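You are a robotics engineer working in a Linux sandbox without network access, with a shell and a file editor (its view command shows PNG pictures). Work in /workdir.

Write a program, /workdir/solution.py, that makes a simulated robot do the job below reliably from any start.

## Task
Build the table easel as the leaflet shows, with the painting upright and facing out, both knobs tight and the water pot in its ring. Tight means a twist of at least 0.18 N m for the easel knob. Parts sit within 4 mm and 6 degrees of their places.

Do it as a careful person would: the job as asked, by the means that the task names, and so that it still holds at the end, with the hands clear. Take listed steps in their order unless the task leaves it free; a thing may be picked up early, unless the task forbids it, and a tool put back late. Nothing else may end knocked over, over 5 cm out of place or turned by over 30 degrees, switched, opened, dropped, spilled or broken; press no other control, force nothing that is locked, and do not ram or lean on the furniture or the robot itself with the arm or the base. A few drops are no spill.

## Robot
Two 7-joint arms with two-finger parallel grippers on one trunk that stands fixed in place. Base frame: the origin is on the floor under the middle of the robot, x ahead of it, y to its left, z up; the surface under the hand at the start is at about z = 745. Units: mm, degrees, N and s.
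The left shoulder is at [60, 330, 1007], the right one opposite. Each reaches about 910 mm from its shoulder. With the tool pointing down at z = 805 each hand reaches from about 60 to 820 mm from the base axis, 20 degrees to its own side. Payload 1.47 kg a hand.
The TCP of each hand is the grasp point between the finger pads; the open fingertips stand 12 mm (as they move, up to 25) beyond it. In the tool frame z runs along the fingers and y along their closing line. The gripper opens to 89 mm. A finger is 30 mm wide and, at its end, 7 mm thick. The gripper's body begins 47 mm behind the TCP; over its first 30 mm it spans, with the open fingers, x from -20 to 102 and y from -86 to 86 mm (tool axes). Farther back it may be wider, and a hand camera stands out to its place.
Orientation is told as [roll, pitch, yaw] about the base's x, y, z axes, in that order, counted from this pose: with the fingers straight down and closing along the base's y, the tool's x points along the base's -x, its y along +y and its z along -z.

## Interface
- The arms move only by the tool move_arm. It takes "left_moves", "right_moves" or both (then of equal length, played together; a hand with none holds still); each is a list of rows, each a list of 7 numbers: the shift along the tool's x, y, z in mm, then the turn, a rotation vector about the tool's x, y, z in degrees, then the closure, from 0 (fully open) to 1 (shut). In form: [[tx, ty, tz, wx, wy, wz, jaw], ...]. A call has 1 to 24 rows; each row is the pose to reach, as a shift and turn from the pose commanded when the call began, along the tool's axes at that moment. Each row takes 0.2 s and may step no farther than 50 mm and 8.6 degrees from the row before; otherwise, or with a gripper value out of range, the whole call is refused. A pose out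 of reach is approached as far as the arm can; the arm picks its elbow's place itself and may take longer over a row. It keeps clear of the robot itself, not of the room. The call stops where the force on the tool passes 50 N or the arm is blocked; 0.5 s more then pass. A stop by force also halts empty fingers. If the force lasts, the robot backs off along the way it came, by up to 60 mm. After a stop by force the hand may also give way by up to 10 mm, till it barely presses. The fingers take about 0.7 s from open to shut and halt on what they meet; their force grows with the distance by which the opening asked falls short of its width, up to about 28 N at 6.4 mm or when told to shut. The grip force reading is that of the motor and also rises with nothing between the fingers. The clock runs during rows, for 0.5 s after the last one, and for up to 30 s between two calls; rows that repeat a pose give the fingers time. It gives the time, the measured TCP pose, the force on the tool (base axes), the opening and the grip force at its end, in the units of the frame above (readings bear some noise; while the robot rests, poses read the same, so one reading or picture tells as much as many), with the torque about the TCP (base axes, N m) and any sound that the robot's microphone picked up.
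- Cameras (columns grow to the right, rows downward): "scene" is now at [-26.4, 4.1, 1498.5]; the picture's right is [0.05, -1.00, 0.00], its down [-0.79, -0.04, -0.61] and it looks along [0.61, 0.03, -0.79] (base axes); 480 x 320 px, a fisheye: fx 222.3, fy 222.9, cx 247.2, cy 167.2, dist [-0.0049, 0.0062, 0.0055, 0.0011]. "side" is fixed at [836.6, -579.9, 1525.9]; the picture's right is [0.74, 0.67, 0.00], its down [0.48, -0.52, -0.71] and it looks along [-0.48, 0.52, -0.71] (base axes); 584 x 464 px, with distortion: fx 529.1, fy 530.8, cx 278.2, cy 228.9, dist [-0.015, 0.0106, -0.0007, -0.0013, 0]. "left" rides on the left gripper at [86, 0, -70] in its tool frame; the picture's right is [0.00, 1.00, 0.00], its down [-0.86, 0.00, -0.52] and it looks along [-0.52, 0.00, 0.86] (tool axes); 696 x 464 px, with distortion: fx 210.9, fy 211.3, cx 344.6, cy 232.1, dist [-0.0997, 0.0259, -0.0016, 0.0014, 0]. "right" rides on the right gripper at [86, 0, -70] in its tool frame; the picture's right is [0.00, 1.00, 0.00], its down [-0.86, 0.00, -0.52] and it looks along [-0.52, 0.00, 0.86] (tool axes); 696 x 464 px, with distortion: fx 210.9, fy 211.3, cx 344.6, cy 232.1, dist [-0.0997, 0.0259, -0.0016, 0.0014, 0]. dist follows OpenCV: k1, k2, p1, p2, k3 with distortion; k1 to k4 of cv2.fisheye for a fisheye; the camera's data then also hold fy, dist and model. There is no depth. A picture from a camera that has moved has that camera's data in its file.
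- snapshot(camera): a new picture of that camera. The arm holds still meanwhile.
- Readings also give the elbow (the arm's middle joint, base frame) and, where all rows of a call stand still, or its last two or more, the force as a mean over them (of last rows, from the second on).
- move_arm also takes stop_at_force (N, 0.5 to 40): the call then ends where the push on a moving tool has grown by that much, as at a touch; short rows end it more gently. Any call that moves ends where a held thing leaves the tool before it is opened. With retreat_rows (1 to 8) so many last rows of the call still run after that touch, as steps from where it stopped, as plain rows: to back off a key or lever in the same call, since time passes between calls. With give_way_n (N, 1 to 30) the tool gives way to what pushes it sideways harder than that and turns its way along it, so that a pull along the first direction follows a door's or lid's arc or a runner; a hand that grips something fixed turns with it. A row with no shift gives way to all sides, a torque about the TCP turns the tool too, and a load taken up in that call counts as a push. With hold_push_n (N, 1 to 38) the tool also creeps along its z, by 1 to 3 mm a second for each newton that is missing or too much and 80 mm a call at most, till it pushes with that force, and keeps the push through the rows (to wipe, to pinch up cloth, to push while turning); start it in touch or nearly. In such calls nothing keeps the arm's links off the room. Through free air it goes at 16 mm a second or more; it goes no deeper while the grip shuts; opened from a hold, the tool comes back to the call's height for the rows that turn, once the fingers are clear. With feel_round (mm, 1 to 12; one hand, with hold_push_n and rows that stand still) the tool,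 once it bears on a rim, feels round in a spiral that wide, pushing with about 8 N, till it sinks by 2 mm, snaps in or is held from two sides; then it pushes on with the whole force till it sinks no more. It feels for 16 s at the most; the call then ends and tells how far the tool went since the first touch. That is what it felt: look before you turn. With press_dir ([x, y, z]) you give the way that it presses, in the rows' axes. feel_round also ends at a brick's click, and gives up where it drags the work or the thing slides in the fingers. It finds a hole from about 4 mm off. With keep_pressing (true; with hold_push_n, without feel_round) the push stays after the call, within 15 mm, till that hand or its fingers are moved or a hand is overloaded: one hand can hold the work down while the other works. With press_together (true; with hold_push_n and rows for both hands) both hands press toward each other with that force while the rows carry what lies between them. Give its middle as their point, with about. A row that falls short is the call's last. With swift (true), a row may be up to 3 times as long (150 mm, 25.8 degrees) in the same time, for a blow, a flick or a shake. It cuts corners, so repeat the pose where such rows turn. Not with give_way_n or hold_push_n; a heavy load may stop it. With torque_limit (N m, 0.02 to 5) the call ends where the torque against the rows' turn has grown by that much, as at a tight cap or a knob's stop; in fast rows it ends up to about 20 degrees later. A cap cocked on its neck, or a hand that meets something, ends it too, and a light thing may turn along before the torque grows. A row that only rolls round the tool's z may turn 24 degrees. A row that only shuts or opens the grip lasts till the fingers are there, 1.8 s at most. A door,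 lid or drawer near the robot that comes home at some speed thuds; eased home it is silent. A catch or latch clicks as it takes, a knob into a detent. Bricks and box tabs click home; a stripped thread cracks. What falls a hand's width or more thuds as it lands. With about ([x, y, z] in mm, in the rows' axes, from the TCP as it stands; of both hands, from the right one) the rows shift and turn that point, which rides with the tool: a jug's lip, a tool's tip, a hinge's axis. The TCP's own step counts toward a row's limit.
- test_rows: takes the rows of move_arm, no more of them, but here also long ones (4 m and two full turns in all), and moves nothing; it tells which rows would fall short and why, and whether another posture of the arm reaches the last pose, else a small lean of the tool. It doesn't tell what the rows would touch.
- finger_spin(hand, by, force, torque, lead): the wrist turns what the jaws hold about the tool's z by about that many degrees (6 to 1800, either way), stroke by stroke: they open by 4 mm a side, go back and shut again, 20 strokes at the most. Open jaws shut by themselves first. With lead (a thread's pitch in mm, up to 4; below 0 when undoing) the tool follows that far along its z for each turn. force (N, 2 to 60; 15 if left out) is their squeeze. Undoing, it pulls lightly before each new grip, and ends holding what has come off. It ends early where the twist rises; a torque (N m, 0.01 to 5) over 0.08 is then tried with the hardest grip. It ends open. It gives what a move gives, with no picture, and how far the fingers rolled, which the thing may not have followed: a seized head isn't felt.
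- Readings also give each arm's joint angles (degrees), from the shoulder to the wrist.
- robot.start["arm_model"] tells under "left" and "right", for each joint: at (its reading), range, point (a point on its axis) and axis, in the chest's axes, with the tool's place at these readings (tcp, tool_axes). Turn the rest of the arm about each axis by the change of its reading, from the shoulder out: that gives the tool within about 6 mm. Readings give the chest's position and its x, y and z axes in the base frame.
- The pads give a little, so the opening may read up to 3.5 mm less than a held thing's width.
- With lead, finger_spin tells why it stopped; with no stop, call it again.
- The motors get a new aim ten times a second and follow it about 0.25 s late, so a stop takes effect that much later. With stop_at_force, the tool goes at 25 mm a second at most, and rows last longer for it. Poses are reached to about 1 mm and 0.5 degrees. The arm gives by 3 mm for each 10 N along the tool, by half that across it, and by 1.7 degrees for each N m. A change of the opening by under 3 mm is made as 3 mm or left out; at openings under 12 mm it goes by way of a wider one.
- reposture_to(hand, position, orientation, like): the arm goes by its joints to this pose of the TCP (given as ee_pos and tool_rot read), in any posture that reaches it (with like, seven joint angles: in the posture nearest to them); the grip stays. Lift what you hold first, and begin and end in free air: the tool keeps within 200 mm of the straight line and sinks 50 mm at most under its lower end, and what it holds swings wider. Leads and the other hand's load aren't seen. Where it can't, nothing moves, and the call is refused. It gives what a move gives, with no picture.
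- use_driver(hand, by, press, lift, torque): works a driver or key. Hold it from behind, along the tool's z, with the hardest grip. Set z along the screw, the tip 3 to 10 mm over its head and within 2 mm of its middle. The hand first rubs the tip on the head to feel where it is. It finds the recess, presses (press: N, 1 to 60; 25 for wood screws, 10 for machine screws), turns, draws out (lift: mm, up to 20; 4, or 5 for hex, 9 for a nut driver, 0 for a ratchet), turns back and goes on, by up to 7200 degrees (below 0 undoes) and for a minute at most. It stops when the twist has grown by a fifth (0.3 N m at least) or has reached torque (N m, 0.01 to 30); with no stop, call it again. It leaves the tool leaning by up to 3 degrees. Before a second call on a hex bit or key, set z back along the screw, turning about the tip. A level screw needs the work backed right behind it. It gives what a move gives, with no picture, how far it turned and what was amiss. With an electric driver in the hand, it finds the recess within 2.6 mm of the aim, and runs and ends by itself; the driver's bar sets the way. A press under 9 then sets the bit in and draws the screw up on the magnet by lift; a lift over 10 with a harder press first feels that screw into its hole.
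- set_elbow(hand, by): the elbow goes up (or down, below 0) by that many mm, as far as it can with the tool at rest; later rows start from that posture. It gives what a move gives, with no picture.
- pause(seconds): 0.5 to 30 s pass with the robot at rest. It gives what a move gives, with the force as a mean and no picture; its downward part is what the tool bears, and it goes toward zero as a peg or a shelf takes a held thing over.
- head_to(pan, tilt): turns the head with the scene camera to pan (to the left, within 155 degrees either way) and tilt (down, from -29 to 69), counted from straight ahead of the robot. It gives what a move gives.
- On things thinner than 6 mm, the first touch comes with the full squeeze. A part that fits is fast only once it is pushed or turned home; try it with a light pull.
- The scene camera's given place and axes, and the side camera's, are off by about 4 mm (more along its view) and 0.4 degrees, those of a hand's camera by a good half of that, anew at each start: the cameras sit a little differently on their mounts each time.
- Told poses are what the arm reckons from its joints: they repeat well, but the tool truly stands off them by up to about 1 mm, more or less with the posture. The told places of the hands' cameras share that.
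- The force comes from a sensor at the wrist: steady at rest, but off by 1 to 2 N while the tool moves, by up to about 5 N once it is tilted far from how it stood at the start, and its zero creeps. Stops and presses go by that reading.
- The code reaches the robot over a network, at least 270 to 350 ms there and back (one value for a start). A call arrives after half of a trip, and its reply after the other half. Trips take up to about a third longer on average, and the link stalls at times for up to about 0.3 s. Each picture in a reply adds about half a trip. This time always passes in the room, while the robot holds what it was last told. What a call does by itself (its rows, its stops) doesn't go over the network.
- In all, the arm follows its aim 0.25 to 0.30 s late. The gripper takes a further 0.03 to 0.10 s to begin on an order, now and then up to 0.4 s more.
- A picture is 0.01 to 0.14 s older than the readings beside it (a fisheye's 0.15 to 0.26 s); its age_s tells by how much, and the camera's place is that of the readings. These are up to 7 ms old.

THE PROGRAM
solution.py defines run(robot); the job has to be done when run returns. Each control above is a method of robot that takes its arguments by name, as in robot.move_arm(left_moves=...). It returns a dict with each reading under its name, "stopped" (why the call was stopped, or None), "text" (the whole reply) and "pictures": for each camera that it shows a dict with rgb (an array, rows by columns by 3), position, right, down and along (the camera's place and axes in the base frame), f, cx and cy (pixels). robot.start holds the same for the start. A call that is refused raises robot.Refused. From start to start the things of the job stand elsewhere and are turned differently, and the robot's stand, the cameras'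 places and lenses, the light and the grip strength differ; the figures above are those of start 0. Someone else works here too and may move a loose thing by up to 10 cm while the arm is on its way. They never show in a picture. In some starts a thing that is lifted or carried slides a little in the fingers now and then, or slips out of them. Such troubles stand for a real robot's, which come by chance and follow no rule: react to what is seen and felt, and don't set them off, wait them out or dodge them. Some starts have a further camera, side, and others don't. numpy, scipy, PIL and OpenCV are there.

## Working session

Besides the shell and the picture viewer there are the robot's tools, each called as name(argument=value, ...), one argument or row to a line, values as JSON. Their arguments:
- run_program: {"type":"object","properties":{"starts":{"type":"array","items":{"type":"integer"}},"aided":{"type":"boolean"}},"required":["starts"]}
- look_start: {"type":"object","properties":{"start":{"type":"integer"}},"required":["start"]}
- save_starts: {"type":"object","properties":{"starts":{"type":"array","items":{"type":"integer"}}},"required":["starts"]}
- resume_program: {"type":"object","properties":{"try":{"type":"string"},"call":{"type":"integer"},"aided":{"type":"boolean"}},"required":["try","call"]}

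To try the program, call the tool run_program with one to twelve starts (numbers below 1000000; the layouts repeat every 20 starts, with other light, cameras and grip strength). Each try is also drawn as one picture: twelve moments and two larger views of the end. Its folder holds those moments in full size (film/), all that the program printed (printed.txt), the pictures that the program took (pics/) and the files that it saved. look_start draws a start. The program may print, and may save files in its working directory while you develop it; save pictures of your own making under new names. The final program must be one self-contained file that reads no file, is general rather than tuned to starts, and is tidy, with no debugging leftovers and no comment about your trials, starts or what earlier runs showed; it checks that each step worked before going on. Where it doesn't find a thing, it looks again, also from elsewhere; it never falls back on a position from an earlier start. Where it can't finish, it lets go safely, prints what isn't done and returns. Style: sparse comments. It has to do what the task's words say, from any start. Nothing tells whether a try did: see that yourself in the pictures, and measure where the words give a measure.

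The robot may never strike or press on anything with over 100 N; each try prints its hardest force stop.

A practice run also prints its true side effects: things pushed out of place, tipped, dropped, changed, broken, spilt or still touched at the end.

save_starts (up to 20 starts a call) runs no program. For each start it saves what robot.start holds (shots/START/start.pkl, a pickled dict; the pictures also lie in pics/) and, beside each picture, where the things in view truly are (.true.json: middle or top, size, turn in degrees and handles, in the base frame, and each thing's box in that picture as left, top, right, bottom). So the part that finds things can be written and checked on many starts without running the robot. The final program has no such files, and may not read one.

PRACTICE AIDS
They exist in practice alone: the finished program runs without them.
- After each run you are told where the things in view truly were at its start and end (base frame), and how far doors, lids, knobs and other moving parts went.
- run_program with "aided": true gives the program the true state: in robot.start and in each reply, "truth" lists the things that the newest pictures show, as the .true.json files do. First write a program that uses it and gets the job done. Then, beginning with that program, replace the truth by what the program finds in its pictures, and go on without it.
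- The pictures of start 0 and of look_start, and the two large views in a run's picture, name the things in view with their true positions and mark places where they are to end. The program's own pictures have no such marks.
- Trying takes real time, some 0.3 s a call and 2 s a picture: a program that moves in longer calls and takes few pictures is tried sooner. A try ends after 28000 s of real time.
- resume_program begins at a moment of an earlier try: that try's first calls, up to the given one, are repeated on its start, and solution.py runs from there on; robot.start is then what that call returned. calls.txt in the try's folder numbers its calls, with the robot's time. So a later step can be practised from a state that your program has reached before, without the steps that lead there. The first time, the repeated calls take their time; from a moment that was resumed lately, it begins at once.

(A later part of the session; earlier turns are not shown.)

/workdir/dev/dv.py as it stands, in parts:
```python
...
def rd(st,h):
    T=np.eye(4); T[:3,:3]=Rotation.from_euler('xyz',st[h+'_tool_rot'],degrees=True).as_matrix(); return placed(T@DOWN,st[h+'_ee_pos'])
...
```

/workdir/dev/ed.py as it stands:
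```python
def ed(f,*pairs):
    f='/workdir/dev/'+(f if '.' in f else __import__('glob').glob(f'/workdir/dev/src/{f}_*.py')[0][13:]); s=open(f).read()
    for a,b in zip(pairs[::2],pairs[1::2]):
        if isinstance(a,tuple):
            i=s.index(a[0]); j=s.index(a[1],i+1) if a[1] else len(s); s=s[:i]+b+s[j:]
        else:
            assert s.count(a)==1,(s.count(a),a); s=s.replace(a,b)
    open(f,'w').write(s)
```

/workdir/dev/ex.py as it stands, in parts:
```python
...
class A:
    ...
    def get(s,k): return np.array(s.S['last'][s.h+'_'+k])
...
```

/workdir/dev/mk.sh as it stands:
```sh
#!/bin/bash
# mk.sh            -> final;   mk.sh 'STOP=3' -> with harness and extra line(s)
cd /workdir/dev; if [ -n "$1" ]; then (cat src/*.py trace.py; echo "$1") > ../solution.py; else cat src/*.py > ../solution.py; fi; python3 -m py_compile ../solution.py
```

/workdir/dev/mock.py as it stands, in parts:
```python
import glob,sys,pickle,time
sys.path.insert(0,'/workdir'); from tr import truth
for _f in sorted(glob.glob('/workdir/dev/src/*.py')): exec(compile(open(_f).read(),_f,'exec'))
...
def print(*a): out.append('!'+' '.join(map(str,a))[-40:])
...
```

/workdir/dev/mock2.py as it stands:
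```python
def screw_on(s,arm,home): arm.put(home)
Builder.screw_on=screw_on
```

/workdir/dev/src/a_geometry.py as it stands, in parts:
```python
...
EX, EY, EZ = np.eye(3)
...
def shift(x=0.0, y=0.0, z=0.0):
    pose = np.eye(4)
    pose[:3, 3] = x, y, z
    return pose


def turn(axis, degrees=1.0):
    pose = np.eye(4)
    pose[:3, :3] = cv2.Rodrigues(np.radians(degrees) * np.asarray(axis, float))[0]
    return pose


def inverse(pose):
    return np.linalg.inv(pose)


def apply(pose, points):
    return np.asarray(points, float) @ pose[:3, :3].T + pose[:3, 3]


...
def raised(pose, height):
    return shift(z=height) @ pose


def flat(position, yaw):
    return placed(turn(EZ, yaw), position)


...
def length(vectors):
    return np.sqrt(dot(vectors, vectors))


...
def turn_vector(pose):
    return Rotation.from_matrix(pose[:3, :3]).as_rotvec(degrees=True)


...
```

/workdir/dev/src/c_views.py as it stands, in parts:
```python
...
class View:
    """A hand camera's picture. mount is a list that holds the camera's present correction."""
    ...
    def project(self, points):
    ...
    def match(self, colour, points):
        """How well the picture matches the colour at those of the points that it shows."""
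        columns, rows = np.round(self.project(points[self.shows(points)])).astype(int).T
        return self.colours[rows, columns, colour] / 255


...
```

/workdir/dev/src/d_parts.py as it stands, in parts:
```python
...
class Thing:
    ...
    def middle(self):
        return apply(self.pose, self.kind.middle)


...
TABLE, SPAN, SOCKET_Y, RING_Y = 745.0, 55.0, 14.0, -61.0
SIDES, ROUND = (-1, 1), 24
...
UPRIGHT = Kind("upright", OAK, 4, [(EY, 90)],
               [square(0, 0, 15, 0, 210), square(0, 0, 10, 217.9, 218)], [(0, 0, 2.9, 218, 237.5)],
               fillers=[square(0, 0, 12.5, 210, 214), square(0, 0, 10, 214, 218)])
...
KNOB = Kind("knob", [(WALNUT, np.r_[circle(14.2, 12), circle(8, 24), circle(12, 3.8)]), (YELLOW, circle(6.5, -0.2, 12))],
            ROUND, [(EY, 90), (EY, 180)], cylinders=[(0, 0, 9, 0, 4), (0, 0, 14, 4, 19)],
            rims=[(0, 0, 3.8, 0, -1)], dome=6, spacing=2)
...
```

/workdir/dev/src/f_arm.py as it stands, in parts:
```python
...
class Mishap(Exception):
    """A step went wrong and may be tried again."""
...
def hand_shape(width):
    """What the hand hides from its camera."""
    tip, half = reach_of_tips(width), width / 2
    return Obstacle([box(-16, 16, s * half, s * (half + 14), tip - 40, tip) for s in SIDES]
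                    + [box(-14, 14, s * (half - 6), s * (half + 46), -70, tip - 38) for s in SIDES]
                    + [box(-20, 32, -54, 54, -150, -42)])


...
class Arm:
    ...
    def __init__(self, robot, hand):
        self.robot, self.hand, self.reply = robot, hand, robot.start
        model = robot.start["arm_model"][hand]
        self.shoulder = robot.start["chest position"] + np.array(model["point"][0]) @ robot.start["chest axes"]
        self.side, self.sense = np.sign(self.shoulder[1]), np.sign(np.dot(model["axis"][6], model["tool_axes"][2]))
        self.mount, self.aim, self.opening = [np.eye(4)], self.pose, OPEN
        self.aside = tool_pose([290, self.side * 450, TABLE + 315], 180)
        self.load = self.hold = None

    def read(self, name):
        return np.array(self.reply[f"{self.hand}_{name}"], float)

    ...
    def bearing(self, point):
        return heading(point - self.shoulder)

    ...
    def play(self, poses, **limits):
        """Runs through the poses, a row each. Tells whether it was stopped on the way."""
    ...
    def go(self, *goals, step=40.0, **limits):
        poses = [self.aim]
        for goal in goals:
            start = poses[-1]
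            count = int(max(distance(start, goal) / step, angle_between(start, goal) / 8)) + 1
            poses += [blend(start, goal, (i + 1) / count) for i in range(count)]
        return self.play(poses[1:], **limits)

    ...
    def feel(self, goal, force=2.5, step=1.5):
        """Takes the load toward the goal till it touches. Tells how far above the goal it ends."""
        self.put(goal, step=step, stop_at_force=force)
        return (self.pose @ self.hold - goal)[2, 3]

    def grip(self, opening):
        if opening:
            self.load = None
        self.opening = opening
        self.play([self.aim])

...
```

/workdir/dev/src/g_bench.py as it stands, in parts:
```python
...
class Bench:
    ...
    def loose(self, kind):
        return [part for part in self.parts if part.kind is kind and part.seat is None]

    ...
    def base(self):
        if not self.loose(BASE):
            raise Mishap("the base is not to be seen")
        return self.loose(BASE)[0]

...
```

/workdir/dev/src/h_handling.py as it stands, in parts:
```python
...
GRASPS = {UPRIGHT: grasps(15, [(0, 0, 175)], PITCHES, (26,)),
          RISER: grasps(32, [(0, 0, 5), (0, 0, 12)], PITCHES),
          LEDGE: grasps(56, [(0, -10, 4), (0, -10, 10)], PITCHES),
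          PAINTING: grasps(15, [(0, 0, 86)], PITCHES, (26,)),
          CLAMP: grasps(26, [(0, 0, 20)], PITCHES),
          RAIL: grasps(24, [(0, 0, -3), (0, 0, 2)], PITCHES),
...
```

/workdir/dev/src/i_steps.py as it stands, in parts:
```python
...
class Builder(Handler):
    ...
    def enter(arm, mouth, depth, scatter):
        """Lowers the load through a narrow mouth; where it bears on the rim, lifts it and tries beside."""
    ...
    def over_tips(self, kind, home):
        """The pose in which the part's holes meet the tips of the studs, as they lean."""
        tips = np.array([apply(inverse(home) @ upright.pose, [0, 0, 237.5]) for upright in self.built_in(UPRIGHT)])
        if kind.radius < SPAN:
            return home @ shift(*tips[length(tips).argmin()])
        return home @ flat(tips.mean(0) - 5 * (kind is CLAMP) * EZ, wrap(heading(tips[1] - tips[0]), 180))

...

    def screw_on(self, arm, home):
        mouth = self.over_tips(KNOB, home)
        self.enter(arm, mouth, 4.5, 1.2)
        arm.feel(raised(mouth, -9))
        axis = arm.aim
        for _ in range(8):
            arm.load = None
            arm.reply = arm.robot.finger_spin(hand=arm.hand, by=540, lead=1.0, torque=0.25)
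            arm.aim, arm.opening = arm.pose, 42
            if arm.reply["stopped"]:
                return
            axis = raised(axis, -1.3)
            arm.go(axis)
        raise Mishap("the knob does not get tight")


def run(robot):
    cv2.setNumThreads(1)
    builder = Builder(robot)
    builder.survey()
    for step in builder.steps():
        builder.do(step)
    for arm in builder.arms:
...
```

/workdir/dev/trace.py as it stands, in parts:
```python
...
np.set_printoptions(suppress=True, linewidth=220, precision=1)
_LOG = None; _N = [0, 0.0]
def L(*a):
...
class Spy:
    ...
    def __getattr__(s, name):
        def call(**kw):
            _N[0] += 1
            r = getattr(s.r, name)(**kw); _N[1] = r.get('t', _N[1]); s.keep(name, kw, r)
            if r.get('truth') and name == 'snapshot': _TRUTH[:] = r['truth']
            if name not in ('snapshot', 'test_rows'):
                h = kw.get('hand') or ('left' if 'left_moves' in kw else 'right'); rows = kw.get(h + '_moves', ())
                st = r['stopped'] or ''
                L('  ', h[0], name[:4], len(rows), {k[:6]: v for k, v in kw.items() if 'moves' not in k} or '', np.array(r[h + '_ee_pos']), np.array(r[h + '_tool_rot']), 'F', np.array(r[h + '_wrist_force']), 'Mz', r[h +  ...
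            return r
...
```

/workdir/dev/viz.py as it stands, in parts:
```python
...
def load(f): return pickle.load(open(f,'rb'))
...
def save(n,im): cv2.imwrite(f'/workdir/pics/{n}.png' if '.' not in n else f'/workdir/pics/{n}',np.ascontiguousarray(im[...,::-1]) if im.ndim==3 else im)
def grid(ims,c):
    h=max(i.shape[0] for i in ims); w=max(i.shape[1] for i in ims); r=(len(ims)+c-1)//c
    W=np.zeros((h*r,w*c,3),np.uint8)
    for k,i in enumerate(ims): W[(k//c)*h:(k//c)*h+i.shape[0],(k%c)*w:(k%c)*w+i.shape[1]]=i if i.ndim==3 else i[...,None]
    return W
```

```bash
cd /workdir/dev; python3 - <<'E'
from ed import ed
ed('f','[290, self.side * 450, TABLE + 315]','[250, self.side * 530, TABLE + 315]',
'''    def grip(self''','''    def spin(self, by, step, sink=0.0, **limits):
        """Sinks along the tool's z, then rolls round it."""
        start = self.aim @ shift(z=sink)
        return self.play([start @ turn(EZ, angle) for angle in np.linspace(0, by, int(abs(by) / step) + 2)], **limits)

    def grip(self''')
ed('i',('    def screw_on','\n\ndef run'),'''    def screw_on(self, arm, home):
        mouth = self.over_tips(KNOB, home)
        self.enter(arm, mouth, 4.5, 1.2)
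        arm.feel(raised(mouth, -9))
        foot = (arm.pose @ arm.hold)[:3, 3]
        start = flat(foot, arm.bearing(foot) + 260) @ GRASPS[KNOB][0].pose
        turned = 0.0
        while turned < 3600:
            arm.grip(42)
            arm.spin(np.clip(turn_vector(inverse(arm.aim) @ start)[2], -170, 170), 22)
            arm.go(start @ shift(z=min(turned / 360, 5)))
            arm.grip(0)
            rest = arm.read("moment")[2]
            stopped = arm.spin(155, 22 if turned < 1400 else 7, 1.0, torque_limit=0.1)
            turned += turn_vector(inverse(start) @ arm.aim)[2]
            if stopped:
                for _ in range(8):
                    arm.spin(4, 1.5)
                    if arm.read("moment")[2] - rest > 0.23:
                        return
        raise Mishap("the knob does not get tight")
''')
ed('mock.py',"sys.path.insert(0,'/workdir');","import os; os.chdir('/workdir'); sys.path.insert(0,'/workdir');")
E
python3 mock.py 6 12 13 14 15 16 17 18 19; ./mk.sh 'STOP=99'
```

```text
6 286s/5 up:l0/0 ri:l4/0 le:l3/0 pa:r2/0 cl:r0/0 he:l1/0 ! there is no free way for the left hand. kn:l2/0 FAIL there is no free way for the left hand
12 382s/6 up:l0/0 up:l0/0 ri:l4/0 ri:l4/0 le:l3/0 pa:r2/0 cl:r0/0 he:l0/0 kn:r0/0 kn:l1/0 wa:r2/25
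13 390s/7 up:l0/0 up:l0/0 ri:l4/0 ri:l4/0 le:l3/0 pa:r2/0 cl:r0/0 he:l1/11 kn:r0/0 kn:l1/0 wa:r1/25
14 365s/7 up:l0/0 up:l0/0 ri:l4/0 ri:l4/0 le:l3/0 pa:r2/0 cl:r0/0 he:l1/0 kn:l1/0 kn:r0/0 wa:r1/25
15 376s/7 up:l0/0 up:l0/0 ri:l4/0 ri:l4/0 le:l3/0 pa:r2/0 cl:r0/0 he:l1/0 kn:r0/0 kn:r0/0 wa:r1/25 FAIL there is no free way for the right hand
16 416s/8 up:l0/0 up:l0/0 ri:r5/0 ri:l4/0 le:l3/0 pa:r2/0 cl:r0/0 he:l0/0 kn:r0/0 kn:r0/15*,l0/0 wa:r2/25
17 357s/7 up:l0/0 up:l0/0 ri:l4/0 ri:l4/0 le:l3/0 pa:r2/0 cl:r0/0 he:l0/0 kn:r0/0 kn:r0/0 wa:r2/25
18 357s/7 up:l0/0 up:l0/0 ri:l4/0 ri:l4/0 le:l4/0 pa:r2/0 cl:r0/0 he:r1/0 kn:l1/0 kn:l1/0 wa:r1/25
19 329s/9 up:l0/0 ri:l4/0 le:l3/0 pa:r2/0 cl:r0/0 he:r1/0 kn:r0/0 !ce more, as no hand can get at the knob. kn:r102/0*,r102/0*,r102/0*,r102/0*,r102/0*,r102/0*,r102/0*,r102/0* FAIL no hand can get at the knob
```

run_program(
  starts=[1,3,8,16],
  aided=true,
)

```text
start 1: the program ran to its end; ended at 1017 s after 615 calls; force stops 0; side effects: ea knob0 is still touched; picture: runs/015_start1/film.png
truly, at the start (base frame, mm): easel base middle [447.0, -33.0, 759.0], turned -98.0 degrees; easel upright middle [508.0, 286.0, 872.0], turned -91.0 degrees; riser block middle [493.0, 381.0, 756.0], turned -97.0 degrees; easel upright middle [507.0, 216.0, 872.0], turned -91.0 degrees; riser block middle [319.0, 151.0, 764.0], turned 123.0 degrees; canvas ledge middle [398.0, 332.0, 765.0], turned -82.0 degrees; flower painting middle [492.0, -262.0, 813.0], turned -91.0 degrees; clamp bar middle [402.0, -261.0, 773.0], turned -91.0 degrees; head rail middle [272.0, 220.0, 766.0], turned -91.0 degrees; blue water pot middle [322.0, -217.0, 771.0], turned 143.0 degrees; easel knob middle [272.0, -421.0,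 757.0], turned 152.0 degrees; easel knob middle [331.0, -416.0, 757.0], turned -159.0 degrees; easel fittings board middle [382.0, -261.0, 758.0], turned -91.0 degrees; easel parts board middle [392.0, 218.0, 761.0], turned -91.0 degrees; easel leaflet middle [752.0, 45.0, 878.0], turned -94.0 degrees
truly, at the end (base frame, mm): easel base middle [447.0, -33.0, 759.0], turned -98.0 degrees; easel upright middle [470.0, 19.0, 870.0], turned 172.0 degrees; riser block middle [469.0, 20.0, 784.0], turned 172.0 degrees; easel upright middle [454.0, -89.0, 870.0], turned -99.0 degrees; riser block middle [453.0, -89.0, 784.0], turned -8.0 degrees; canvas ledge middle [451.0, -34.0, 807.0], turned -98.0 degrees; flower painting middle [439.0, -28.0, 867.0], turned -98.0 degrees; clamp bar middle [450.0, -33.0, 937.0], turned -99.0 degrees; head rail middle [464.0, -36.0, 972.0], turned -99.0 degrees; blue water pot middle [322.0, -217.0, 771.0], turned 143.0 degrees; easel knob middle [468.0, 23.0, 1022.0], turned -52.0 degrees; easel knob middle [455.0, -90.0, 989.0], turned -129.0 degrees; easel leaflet middle [752.0, 45.0, 878.0], turned -94.0 degrees; easel parts board middle [392.0, 218.0, 761.0], turned -91.0 degrees; easel fittings board middle [382.0, -261.0, 758.0], turned -91.0 degrees
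EXC Mishap('the knob does not go in')
steps 10

start 3: the program ran to its end; ended at 737 s after 469 calls; force stops 0; side effects: ea rail is still touched; picture: runs/015_start3/film.png
truly, at the start (base frame, mm): easel base middle [531.0, 23.0, 759.0], turned -99.0 degrees; easel upright middle [621.0, 335.0, 872.0], turned -95.0 degrees; riser block middle [505.0, 410.0, 761.0], turned 23.0 degrees; easel upright middle [616.0, 265.0, 872.0], turned -95.0 degrees; riser block middle [571.0, 262.0, 764.0], turned -163.0 degrees; canvas ledge middle [463.0, 278.0, 765.0], turned -95.0 degrees; flower painting middle [626.0, -205.0, 813.0], turned -90.0 degrees; clamp bar middle [537.0, -206.0, 773.0], turned -90.0 degrees; head rail middle [381.0, 285.0, 766.0], turned -95.0 degrees; blue water pot middle [459.0, -199.0, 771.0], turned -96.0 degrees; easel knob middle [704.0, -255.0, 757.0], turned 155.0 degrees; easel knob middle [387.0, -256.0, 765.0], turned -109.0 degrees; easel parts board middle [501.0, 275.0, 761.0], turned -95.0 degrees; easel fittings board middle [516.0, -206.0, 758.0], turned -90.0 degrees; easel leaflet middle [813.0, 38.0, 878.0], turned -86.0 degrees
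truly, at the end (base frame, mm): easel base middle [531.0, 23.0, 759.0], turned -99.0 degrees; easel upright middle [555.0, 75.0, 870.0], turned 81.0 degrees; riser block middle [553.0, 75.0, 784.0], turned 171.0 degrees; easel upright middle [539.0, -34.0, 870.0], turned -99.0 degrees; riser block middle [537.0, -33.0, 784.0], turned 82.0 degrees; canvas ledge middle [536.0, 22.0, 807.0], turned -99.0 degrees; flower painting middle [524.0, 28.0, 867.0], turned -99.0 degrees; clamp bar middle [535.0, 22.0, 937.0], turned -99.0 degrees; head rail middle [545.0, 15.0, 1013.0], turned 85.0 degrees; blue water pot middle [459.0, -199.0, 771.0], turned -96.0 degrees; easel knob middle [704.0, -255.0, 757.0], turned 155.0 degrees; easel knob middle [387.0, -256.0, 765.0], turned -109.0 degrees; easel leaflet middle [813.0, 38.0, 878.0], turned -86.0 degrees; easel fittings board middle [516.0, -206.0, 758.0], turned -90.0 degrees; easel parts board middle [501.0, 275.0, 761.0], turned -95.0 degrees
EXC Mishap('the head rail does not go in')
steps 8

start 8: the program did not end by itself; ended at 38601 s after 24402 calls; force stops 0; side effects: none; picture: runs/015_start8/film.png
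truly, at the start (base frame, mm): easel base middle [399.0, -72.0, 759.0], turned 103.0 degrees; easel upright middle [575.0, 240.0, 872.0], turned -90.0 degrees; riser block middle [565.0, 300.0, 761.0], turned 76.0 degrees; easel upright middle [575.0, 170.0, 872.0], turned -90.0 degrees; riser block middle [388.0, 115.0, 764.0], turned 99.0 degrees; canvas ledge middle [419.0, 240.0, 765.0], turned -82.0 degrees; flower painting middle [570.0, -310.0, 813.0], turned -90.0 degrees; clamp bar middle [481.0, -310.0, 773.0], turned -90.0 degrees; head rail middle [340.0, 170.0, 766.0], turned -90.0 degrees; blue water pot middle [374.0, -256.0, 771.0], turned -170.0 degrees; easel knob middle [291.0, -338.0, 757.0], turned 11.0 degrees; easel knob middle [513.0, -459.0, 757.0], turned 61.0 degrees; easel fittings board middle [460.0, -310.0, 758.0], turned -90.0 degrees; easel parts board middle [460.0, 170.0, 761.0], turned -90.0 degrees
truly, at the end (base frame, mm): easel base middle [399.0, -72.0, 759.0], turned 103.0 degrees; easel upright middle [373.0, -21.0, 870.0], turned -76.0 degrees; riser block middle [373.0, -21.0, 784.0], turned 13.0 degrees; easel upright middle [399.0, -128.0, 870.0], turned -76.0 degrees; riser block middle [399.0, -128.0, 784.0], turned 103.0 degrees; canvas ledge middle [396.0, -73.0, 807.0], turned 104.0 degrees; flower painting middle [406.0, -74.0, 874.0], turned 104.0 degrees; clamp bar middle [399.0, -71.0, 944.0], turned 104.0 degrees; head rail middle [387.0, -75.0, 972.0], turned 104.0 degrees; blue water pot middle [374.0, -257.0, 771.0], turned -172.0 degrees; easel knob middle [411.0, -238.0, 765.0], turned 148.0 degrees; easel knob middle [513.0, -459.0, 757.0], turned 61.0 degrees; easel fittings board middle [460.0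, -310.0, 758.0], turned -90.0 degrees; easel parts board middle [460.0, 170.0, 761.0], turned -90.0 degrees; easel leaflet middle [778.0, 35.0, 878.0], turned -91.0 degrees

start 16: the program ran to its end; ended at 255 s after 126 calls; force stops 0; side effects: ea post1 is still touched; picture: runs/015_start16/film.png
truly, at the start (base frame, mm): easel base middle [460.0, -89.0, 759.0], turned -92.0 degrees; easel upright middle [575.0, 240.0, 872.0], turned -90.0 degrees; riser block middle [528.0, 334.0, 756.0], turned 38.0 degrees; easel upright middle [575.0, 170.0, 872.0], turned -90.0 degrees; riser block middle [484.0, 108.0, 764.0], turned -5.0 degrees; canvas ledge middle [422.0, 170.0, 765.0], turned -90.0 degrees; flower painting middle [570.0, -310.0, 813.0], turned -90.0 degrees; clamp bar middle [481.0, -310.0, 773.0], turned -90.0 degrees; head rail middle [340.0, 170.0, 766.0], turned -90.0 degrees; blue water pot middle [326.0, -237.0, 771.0], turned 24.0 degrees; easel knob middle [644.0, -346.0, 757.0], turned -143.0 degrees; easel knob middle [460.0, -451.0, 759.0], turned -159.0 degrees; easel fittings board middle [460.0, -310.0, 758.0], turned -90.0 degrees; easel parts board middle [460.0, 170.0, 761.0], turned -90.0 degrees
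truly, at the end (base frame, mm): easel base middle [460.0, -89.0, 759.0], turned -92.0 degrees; easel upright middle [575.0, 240.0, 872.0], turned -90.0 degrees; riser block middle [528.0, 334.0, 756.0], turned 38.0 degrees; easel upright middle [470.0, -144.0, 910.0], turned 178.0 degrees; riser block middle [484.0, 108.0, 764.0], turned -5.0 degrees; canvas ledge middle [422.0, 170.0, 765.0], turned -90.0 degrees; flower painting middle [570.0, -310.0, 813.0], turned -90.0 degrees; clamp bar middle [481.0, -310.0, 773.0], turned -90.0 degrees; head rail middle [340.0, 170.0, 766.0], turned -90.0 degrees; blue water pot middle [326.0, -237.0, 771.0], turned 24.0 degrees; easel knob middle [644.0, -346.0, 757.0], turned -143.0 degrees; easel knob middle [460.0, -451.0, 759.0], turned -159.0 degrees; easel fittings board middle [460.0, -310.0, 758.0], turned -90.0 degrees; easel leaflet middle [773.0, -57.0, 878.0], turned -87.0 degrees; easel parts board middle [460.0, 170.0, 761.0], turned -90.0 degrees
EXC Mishap('the upright sticks above its seat')
steps 1
```

```bash
cd /workdir; ls -l --time-style=full-iso runs/015_start*/log.txt | cut -c24-; grep -E '!!|STEP' runs/015_start{1,3,8,16}/log.txt | cut -c15-100 | head -70
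```

```text
t   77951 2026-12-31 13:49:52.130879599 +0000 runs/015_start1/log.txt
t   17089 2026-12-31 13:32:41.398836124 +0000 runs/015_start16/log.txt
t   60143 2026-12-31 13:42:13.370860249 +0000 runs/015_start3/log.txt
t 2978922 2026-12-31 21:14:46.320155182 +0000 runs/015_start8/log.txt
1/log.txt:[42 94s] === STEP 0 upright [55. 14.  6.] cpu 11
1/log.txt:[64 135s] === STEP 1 upright [-55.  14.   6.] cpu 12
1/log.txt:[87 177s] === STEP 2 riser [55. 14. 28.] cpu 14
1/log.txt:[111 218s] === STEP 3 riser [-55.  14.  28.] cpu 16
1/log.txt:[134 262s] === STEP 4 ledge [ 0. 14. 50.] cpu 19
1/log.txt:[157 301s] === STEP 5 painting [ 0. -8. 62.] cpu 20
1/log.txt:[178 340s] === STEP 6 clamp bar [  0.  14. 173.] cpu 23
1/log.txt:[202 378s] === STEP 7 head rail [  0.  14. 222.] cpu 24
1/log.txt:[227 422s] === STEP 8 knob [ 55.  14. 232.] cpu 25
1/log.txt:[331 622s] === STEP 9 knob [-55.  14. 232.] cpu 27
1/log.txt:[377 694s] !! Once more, as the knob does not go in.
1/log.txt:[411 740s] !! Once more, as the knob does not go in.
1/log.txt:[445 786s] !! Once more, as the knob does not go in.
1/log.txt:[479 832s] !! Once more, as the knob does not go in.
1/log.txt:[513 878s] !! Once more, as the knob does not go in.
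1/log.txt:[547 924s] !! Once more, as the knob does not go in.
1/log.txt:[581 970s] !! Once more, as the knob does not go in.
3/log.txt:[42 97s] === STEP 0 upright [55. 14.  6.] cpu 11
3/log.txt:[64 139s] === STEP 1 upright [-55.  14.   6.] cpu 13
3/log.txt:[87 178s] === STEP 2 riser [55. 14. 28.] cpu 14
3/log.txt:[111 218s] === STEP 3 riser [-55.  14.  28.] cpu 17
3/log.txt:[135 259s] === STEP 4 ledge [ 0. 14. 50.] cpu 19
3/log.txt:[159 301s] === STEP 5 painting [ 0. -8. 62.] cpu 20
3/log.txt:[180 340s] === STEP 6 clamp bar [  0.  14. 173.] cpu 23
3/log.txt:[204 378s] === STEP 7 head rail [  0.  14. 222.] cpu 24
3/log.txt:[251 455s] !! Once more, as the head rail does not go in.
3/log.txt:[285 502s] !! Once more, as the head rail does not go in.
3/log.txt:[299 521s] !! Once more, as the head rail sticks above its seat.
3/log.txt:[333 564s] !! Once more, as the head rail does not go in.
3/log.txt:[367 606s] !! Once more, as the head rail does not go in.
3/log.txt:[401 648s] !! Once more, as the head rail does not go in.
3/log.txt:[435 694s] !! Once more, as the head rail does not go in.
8/log.txt:[42 91s] === STEP 0 upright [-55.  14.   6.] cpu 10
8/log.txt:[64 135s] === STEP 1 upright [55. 14.  6.] cpu 12
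8/log.txt:[86 175s] === STEP 2 riser [-55.  14.  28.] cpu 14
8/log.txt:[109 214s] === STEP 3 riser [55. 14. 28.] cpu 16
8/log.txt:[132 253s] === STEP 4 ledge [ 0. 14. 50.] cpu 19
8/log.txt:[157 302s] === STEP 5 painting [ 0. -8. 62.] cpu 20
8/log.txt:[179 345s] === STEP 6 clamp bar [  0.  14. 173.] cpu 23
8/log.txt:[204 387s] === STEP 7 head rail [  0.  14. 222.] cpu 24
8/log.txt:[231 440s] === STEP 8 knob [-55.  14. 232.] cpu 26
16/log.txt:[42 92s] === STEP 0 upright [55. 14.  6.] cpu 11
16/log.txt:[62 134s] !! Once more, as the upright sticks above its seat.
16/log.txt:[71 151s] !! Once more, as the upright sticks above its seat.
16/log.txt:[80 168s] !! Once more, as the upright sticks above its seat.
16/log.txt:[89 185s] !! Once more, as the upright sticks above its seat.
16/log.txt:[98 202s] !! Once more, as the upright sticks above its seat.
16/log.txt:[107 218s] !! Once more, as the upright sticks above its seat.
16/log.txt:[116 235s] !! Once more, as the upright sticks above its seat.
```

```bash
cd /workdir/dev; python3 - <<'E'
from ed import ed
ed('trace.py','''            _N[0] += 1
''','''            _N[0] += 1
            if _N[1] > globals().get('MAXT', 1500) or time.time() - _T0 > globals().get('MAXR', 3000): builtins.print('GUARD'); raise KeyboardInterrupt
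''','_LOG = None;','_T0 = time.time(); _LOG = None;')
E
cat > /workdir/lg <<'E'
#!/usr/bin/env python3
# lg RUN from to [m]  : compact log between calls; m = leave out plain moves
import sys,re,glob
r,s=sys.argv[1].split('_'); a,b=int(sys.argv[2]),int(sys.argv[3]); o=sys.argv[4] if len(sys.argv)>4 else ''
for l in open(f'/workdir/runs/{int(r):03d}_start{s}/log.txt'):
    m=re.match(r'\[(\d+) \d+s\]\s*(.*)',l)
    if not m: continue
    n,t=int(m[1]),m[2]
    if n>b: break
    if n<a or ('m' in o and ' move ' in t and ('{' not in t or 'M' in o)): continue
    t=re.sub(r'\[\s+','[',t); t=re.sub(r'\s+\]',']',t); t=re.sub(r'\s+',' ',t); t=re.sub(r'\.0?(?=[ \]])','',t)
    t=t.replace(' move','').replace("{'stop_a': ",'{').replace("{'torque': ",'{T').replace('-0 ','0 ')
    if 'j' not in o: t=re.sub(r' J \[.*?\]','',t)
    if 'f' not in o: t=re.sub(r' F \[.*?\] Mz \S+','',t)
    print(n,t[:190])
E
chmod +x /workdir/lg; cd /workdir; ./lg 15_16 41 71 f | grep -v STOCK; ./lg 15_16 0 43 mM | grep -E 'CALIB|upright|knob'
```

```text
41 l 10 [458.7 -89 907.5] [0 0 13.3] F [0 0.3 0.5] Mz 0 w 88.8 
42 CALIB left [0.2 1.1 2.1][0 0.1 0] base [459.9 -87.8 759.4] y-92.1 t0 m0.50 TRUE d[-0.1 1.2 0.4] y-92 t0
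42 === STEP 0 upright [55 14 6] cpu 11
42 PLAN 0.1 left g0 [0.4 0.1 0 135.7] True
43 l 18 [540 138.6 1045.4] [0 0.1 135.9] F [0 0.2 0.7] Mz -0.02 w 88.8 
45 l 4 [588.4 230.7 1044] [0 0 135.7] F [0 0.1 0.5] Mz -0.01 w 88.8 
46 LOCATE [-0.4 -1.6 1.6] upright [574.7 172.2 881.2] y-96.2 t0.1 m0.36 TRUE d[-0.3 2.2 9.2] y-90 t0
46 PLAN 0.1 left g0 [0 0.1 0 83.8] True
47 l 9 [575 172 1028] [0 0 83.7] F [-0.3 0.6 0.5] Mz -0.01 w 41.2 
49 l 1 [575 171.4 1019.6] [0.1 0 87.2] F [-0.3 0.2 0.5] Mz 0 w 41.2 
50 l 12 {5} [575 171.8 964.8] [0 0 87.1] F [-0.2 0.2 0.3] Mz 0 w 41.2 
51 l 1 [574.9 171.8 964.4] [0.1 0 87.1] F [-0.3 0 0.5] Mz 0 w 15.2 
52 l 4 [574.6 172 1009.5] [0.1 0 87.1] F [-0.2 0.1 0] Mz -0.02 w 15.2 
53 LOOK held [0.3 -0.2 -0][-0.1 -0.4 0] m0.53 upright [574.5 171.5 928.5] y87.1 t0.4 m0.36 TRUE d[0.5 1.5 11.5] y-93 t0
54 l 14 [470.9 -143.4 996.8] [0.1 0.4 177.9] F [0 0.7 0.2] Mz 0 w 15.2 
55 LOOK held [-2.3 -0.4 -1][0.2 1.5 0.1] m0.79 upright [471.2 -142.7 914.8] y178 t1.5 m0.36 TRUE d[-0.8 1.3 10.8] y-2 t0
55 BASE True [-0.1 0 0][0 0 -0.1] 0.82 257 TRUE d[-0.1 1.3 0.4] y-92 t0
56 l 2 [455.4 -123.3 981.5] [6.5 5.6 178.1] F [-0.4 1.3 7.1] Mz 0 w 14.8 
57 l 5 {2} [455.1 -123.6 981.4] [6.4 5.5 178.1] F [-0.5 0.5 1.4] Mz -0.03 w 14.8 TOUCH
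58 l 6 [471.5 -142.7 981.8] [-0.1 -1 177.9] F [-0.3 -0.3 0.6] Mz -0.02 w 14.8 
59 l 10 {3} [472.5 -143.7 967.5] [-0.2 -1 177.9] F [-0.1 0 0.2] Mz 0 w 14.8 
60 l 3 {6} [473.8 -144.6 961.5] [-0.1 -1 177.9] F [-0.7 0.9 5.2] Mz 0.01 w 14.8 
61 l 7 {4.0} [474.6 -144.9 961.4] [0 -0.7 177.9] F [0 0.7 0.6] Mz -0.01 w 14.8 TOUCH
62 l 3 [473.5 -144.1 995.5] [0 -1.2 177.9] F [-0.6 0 -0.3] Mz -0.02 w 14.8 
62 !! Once more, as the upright sticks above its seat.
63 l 14 [471.1 -145.1 997.2] [-0.1 -1 87.8] F [0.5 0.1 0] Mz -0.01 w 14.8 
64 LOOK held [-1 0.2 -0.4][-0.3 -0.1 -0] m0.53 upright [471.3 -144.6 914.9] y87.8 t0.3 m0.36 TRUE d[0.3 0.4 9.9] y-92 t1
64 BASE True [0.2 0.2 -0][0 0 0.1] 0.82 251 TRUE d[0.1 1.1 0.4] y-92 t0
65 l 3 [453.1 -123.7 981.1] [-6.5 5.5 87.6] F [-0.2 0.2 5.1] Mz -0.02 w 14.8 
66 l 5 {2} [453.3 -123.7 981.2] [-6.4 5.5 87.7] F [0 0.7 0.2] Mz -0.02 w 14.8 TOUCH
67 l 6 [471.1 -141.5 981.2] [0.1 -1 87.9] F [0.2 0.1 0.2] Mz -0.01 w 14.8 
68 l 10 {3} [471.9 -142.9 966.9] [0.1 -1 87.8] F [0 0.1 0.2] Mz -0.02 w 14.8 
69 l 3 {6} [472.4 -144.1 961.1] [0.1 -0.9 87.9] F [-0.3 0.6 5.3] Mz -0.01 w 14.8 
70 l 7 {4.0} [473.1 -144.8 961.1] [0.1 -0.7 87.8] F [-0.4 0.2 0.3] Mz -0.02 w 14.8 TOUCH
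71 l 3 [472.6 -143.8 997.3] [0.2 -1.1 87.8] F [-0.1 -0.1 -0.1] Mz -0.03 w 14.8 
71 !! Once more, as the upright sticks above its seat.
21 STOCK upright [577.5 241.4 881.1] y1.1 t0.2 m0.49 TRUE d[2.5 1.4 9.1] y-90 t0
21 STOCK upright [575 176.7 879.5] y47.4 t0.3 m0.32 TRUE d[0 6.7 7.5] y-90 t0
31 CALIB right [-0.3 -0.6 1.2][0 0 0] base [458.8 -88.6 758.1] y-92 t0 m0.50 TRUE d[-1.2 0.4 -0.9] y-92 t0
42 CALIB left [0.2 1.1 2.1][0 0.1 0] base [459.9 -87.8 759.4] y-92.1 t0 m0.50 TRUE d[-0.1 1.2 0.4] y-92 t0
42 STOCK upright [575.2 240.9 880.2] y90.3 t0.2 m0.49 TRUE d[0.2 0.9 8.2] y-90 t0
42 STOCK upright [575.2 173.8 879.6] y45.7 t0.4 m0.28 TRUE d[0.2 3.8 7.6] y-90 t0
42 STOCK knob [644.3 -346.4 756.6] y-0.2 t2.3 m0.62 TRUE d[0.3 -0.4 -0.4] y-143 t0
42 STOCK knob [460.5 -452.8 756.3] y-0.6 t3 m0.49 TRUE d[0.5 -1.8 -2.7] y-159 t86
42 === STEP 0 upright [55 14 6] cpu 11
```

```bash
cd /workdir; ./lg 15_1 227 352 mf | grep -v '{T0.1.*Mz -\?0\(.0[0-4]\)\? ' ; ./lg 15_1 318 331 f
```

```text
227 DONE head rail [461 -33.6 972.5] y82.2 t0 m0.66 TRUE d[-1 1.4 0.5] y-98 t0
227 === STEP 8 knob [55 14 232] cpu 25
227 PLAN 0.9 right g0 [-0.9 -0.3 0 -135.3] True
232 LOCATE [0.8 -0.6 -0.1] knob [330.3 -415 757.2] y-29 t4.3 m0.77 TRUE d[-0.7 1 0.2] y-159 t0
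232 PLAN 0.6 right g0 [-3.9 1.6 0 -134] True
236 r 12 {5} [331.3 -413.8 775.7] [2 -4.1 -134] F [0.7 0.7 0.3] Mz -0.03 w 48.4 
239 LOOK held [1.8 -0.3 -1.2][0.1 1.1 -0] m0.70 knob [328.2 -416.8 800.9] y-134 t3.7 m0.77 TRUE d[-1.8 -0.8 -1.1] y-159 t0
241 LOOK held [-1.2 0.1 -0.7][0 0.3 0] m0.64 knob [502.6 -134.5 1022.3] y-98 t0.5 m0.77 TRUE d[-0.4 -1.5 -1.7] y-123 t4
243 LOOK held [0.9 -0.2 0.2][0 0.5 0] m0.60 knob [393.6 -120.7 1022.4] y-97.8 t1 m0.77 TRUE d[-0.4 -1.7 -1.6] y-123 t4
245 LOOK held [0.1 -0.1 0.5][0 0 -0] m0.43 knob [454 -87.5 1021.7] y-97.8 t0.9 m0.77 TRUE d[0 -1.5 -1.3] y-123 t4
245 BASE True [0.8 -0.7 -0][0 0 -0.3] 0.86 108 TRUE d[-0.7 0.7 0.5] y-98 t0
245 STUDS [-55.4 14.1] [55.2 13.9] 0.36 12 0.46 40
247 r 6 {2.5} [453.3 -86.2 1019.7] [-0.3 -2.1 -98.2] F [0.2 0.4 0.6] Mz -0.02 w 27.9 TOUCH
250 r 6 {2.5} [453.1 -87.2 1016.8] [-0.2 -2.1 -98.2] F [0.4 0.7 0.4] Mz -0.02 w 27.9 
251 r 4 {2.5} [453.2 -86.1 1013.8] [-0.2 -2.1 -98.2] F [0.9 0.6 0.8] Mz -0.02 w 27.6 TOUCH
321 r 24 {T0.1} [452.6 -90.2 1007.1] [-0.1 -0.1 147.8] F [0.4 1.1 1] Mz -0.05 w 27.9 stopped in row 23 (right hand): the torque grew by the amount asked; the commanded pose is now the measured o
331 DONE knob [452.4 -88.8 989.9] y-98.1 t0 m0.77 TRUE d[-0.6 1.2 0.9] y-130 t0
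331 === STEP 9 knob [-55 14 232] cpu 27
331 PLAN 2.1 right g0 [0.8 -0.7 0 75] True
335 LOCATE [-1.2 -1.5 -0.9] knob [271.2 -420.2 757.7] y-0.4 t3.2 m0.71 TRUE d[-0.8 0.8 0.7] y152 t0
335 PLAN 1.5 right g0 [3 1.1 0 104.6] True
339 r 12 {5} [272.1 -420.8 775.7] [0 -3.1 104.4] F [0.5 0.8 0.2] Mz -0.01 w 48.4 
342 LOOK held [1.5 0.1 -1.2][0 1 -0] m0.69 knob [270.9 -418.1 801.7] y104.4 t2.1 m0.71 TRUE d[-1.1 2.9 -1.3] y152 t0
345 LOOK held [-1 -0.5 -0.6][0.1 -0.4 -0] m0.53 knob [517.8 -26.9 1021.8] y-98.7 t0.6 m0.71 TRUE d[-0.2 -1.9 -2.2] y-51 t2
347 LOOK held [-0.4 0 0.7][0 0.2 0] m0.68 knob [407.6 -11.1 1022.1] y-98.1 t0.2 m0.71 TRUE d[-0.4 -1.1 -1.9] y-51 t2
349 LOOK held [0.8 0.3 0.1][-0.1 0.3 0] m0.56 knob [468.3 21 1022.1] y-98 t0.3 m0.71 TRUE d[-0.7 -1 -0.9] y-51 t2
349 BASE True [-0.1 -0.6 -0][0 0 -0.1] 0.72 142 TRUE d[-1.2 0.9 0.4] y-98 t0
349 STUDS [-57.5 14.6] [55.2 13.9] 0.22 41 0.00 0
351 r 6 {2.5} [469.5 23.9 1019.5] [0.2 -1.4 -98.1] F [0 0.8 0.4] Mz -0.02 w 27.6 TOUCH
318 r 9 [452 -89.4 1007.1] [0 0.2 -68.3] F [0.5 1.2 0.3] Mz -0.02 w 41.6 
319 r 1 [451.9 -89.6 1008.1] [-0.1 0.1 -68.6] F [0.5 1 -0.2] Mz -0.02 w 41.6 
320 r 1 [451.9 -89.6 1008] [-0.1 0.1 -68.6] F [0.4 1.2 0] Mz -0.02 w 27.9 
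321 r 24 {T0.1} [452.6 -90.2 1007.1] [-0.1 -0.1 147.8] F [0.4 1.1 1] Mz -0.05 w 27.9 stopped in row 23 (right hand): the torque grew by the amount asked; the commanded pose is now the measured o
322 r 4 [452.4 -89.7 1007.1] [-0.1 -0.1 144.2] F [0.3 1.2 0.2] Mz 0.06 w 27.9 
323 r 4 [452.4 -89.8 1007.1] [-0.1 0 140.3] F [0.4 0.6 0.2] Mz 0.08 w 27.6 
324 r 4 [452.1 -89.6 1007.1] [-0.1 0 136.4] F [0.4 1.4 0.1] Mz 0.09 w 27.6 
325 r 4 [452.1 -89.9 1007.1] [-0.1 -0.1 132.3] F [0.4 1.4 -0.3] Mz 0.09 w 27.6 
326 r 4 [452.1 -89.9 1007.1] [-0.1 -0.1 128.5] F [0.2 1.1 0.1] Mz 0.12 w 27.6 
327 r 4 [452 -89.7 1007.1] [-0.1 -0.1 124.6] F [0.2 1 0.2] Mz 0.17 w 27.6 
328 r 4 [451.9 -89.6 1007.1] [-0.1 -0.1 120.7] F [0.6 1.1 0.1] Mz 0.23 w 27.6 
329 r 1 [451.9 -89.7 1007.1] [-0.1 -0.1 120.1] F [0.3 1.1 -0.2] Mz -0.02 w 39.3 
330 r 2 [451.9 -89.4 1041.1] [-0.1 -0.1 120.1] F [0.3 1.1 0.1] Mz -0.03 w 39.3 
331 DONE knob [452.4 -88.8 989.9] y-98.1 t0 m0.77 TRUE d[-0.6 1.2 0.9] y-130 t0
331 === STEP 9 knob [-55 14 232] cpu 27
331 PLAN 2.1 right g0 [0.8 -0.7 0 75] True
```

```bash
cd /workdir; cat >> dev/dv.py <<'E'
def rdir(r): a,b=r.split('_'); return f'/workdir/runs/{int(a):03d}_start{b}'
@functools.cache
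def tape(r,upto=1500):
    f=open(rdir(r)+'/tape.pkl','rb'); o=[]
    while len(o)<=upto:
        try: o.append(pickle.load(f))
        except Exception: break
    return o
def state(r,n):
    class U(pickle.Unpickler):
        def persistent_load(s,k): return None if k in('none','robot') else globals()[k]
    b=Builder.__new__(Builder); d,b.call=U(open(rdir(r)+f'/state{n}.pkl','rb')).load(); b.__dict__.update(d); return b
def snaps(r,a,b): return [i for i,(n,k,q) in enumerate(tape(r)) if n=='snapshot' and a<=i<=b]
def stepsnaps(r,n):
    import os
    return snaps(r,state(r,n).call+1,state(r,n+1).call if os.path.exists(rdir(r)+f'/state{n+1}.pkl') else 9999)
def tv(r,i):
    n,k,q=tape(r)[i]; h=k['camera']; p=dict(q['pictures'][h]); p['rgb']=cv2.imdecode(p['rgb'],1)
    v=View(p,state(r,0).arms[h=='right'].mount); v.tool=rd(q,h); v.blockers=[(hand_shape(q[h+'_width']),v.tool,2.5)]; v.truth=q.get('truth'); v.hand=h; v.n=i; return v
def near(truth,name,kind,point):
    t=min([t for t in truth if t['name'].endswith(name)],key=lambda t:length(np.array(t['centre'])-point))
    return flat(t['centre'],t['yaw'])@shift(*-kind.middle)
def crop(v,point,r=30,s=4):
    c=v.project(np.array(point,float)); M=np.array([[s,0,-(c[0]-r)*s],[0,s,-(c[1]-r)*s]]); return cv2.warpAffine(v.rgb,M,(int(2*r*s),int(2*r*s)),flags=cv2.INTER_CUBIC)
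E
cat > dev/t.py <<'E'
exec(open('/workdir/dev/dv.py').read())
ims=[]
for r in ('15_16','15_1','15_3','15_8'):
    b=state(r,0); u=min(b.loose(UPRIGHT),key=lambda u:u.middle[1])
    for i in stepsnaps(r,0)[:3:2]:
        v=tv(r,i); ims.append(crop(v,apply(near(v.truth,'upright',UPRIGHT,u.middle),[0,0,218]),25,3.4))
for r,st in (('15_1',2),('15_1',7),('15_1',8),('15_1',9),('15_3',6),('15_3',7),('15_8',7),('15_8',8)):
    b=state(r,st)
    for i in stepsnaps(r,st)[4:6]:
        v=tv(r,i)
        for s in SIDES: ims.append(crop(v,apply(b.base.pose,[55*s,14,232]),25,3.4))
save('ov',grid(ims,8))
E
python3 dev/t.py
```

```text
Traceback (most recent call last):
  File "/workdir/dev/t.py", line 6, in <module>
    v=tv(r,i); ims.append(crop(v,apply(near(v.truth,'upright',UPRIGHT,u.middle),[0,0,218]),25,3.4))
  File "<string>", line 65, in tv
  File "<string>", line 39, in rd
KeyError: 'left_tool_rot'
```

View /workdir/pics/ov.png

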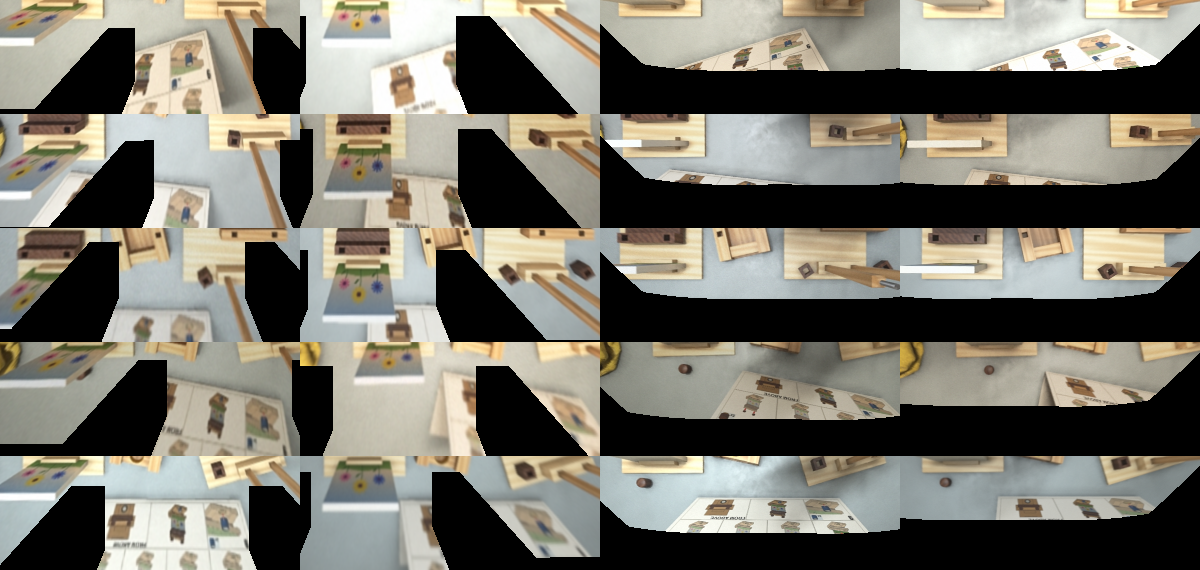

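```bash
cd /workdir; sed -i "s/    v=View(p,state(r,0).arms\[h=='right'\].mount); v.tool=rd(q,h); v.blockers=\[(hand_shape(q\[h+'_width'\]),v.tool,2.5)\]/    st=[x for _,_,x in tape(r)[:i] if h+'_ee_pos' in x][-1]\n    v=View(p,state(r,0).arms[h=='right'].mount); v.tool=rd(st,h); v.blockers=[(hand_shape(st[h+'_width']),v.tool,2.5)]/" dev/dv.py; python3 dev/t.py
```

```text
(no output)
```

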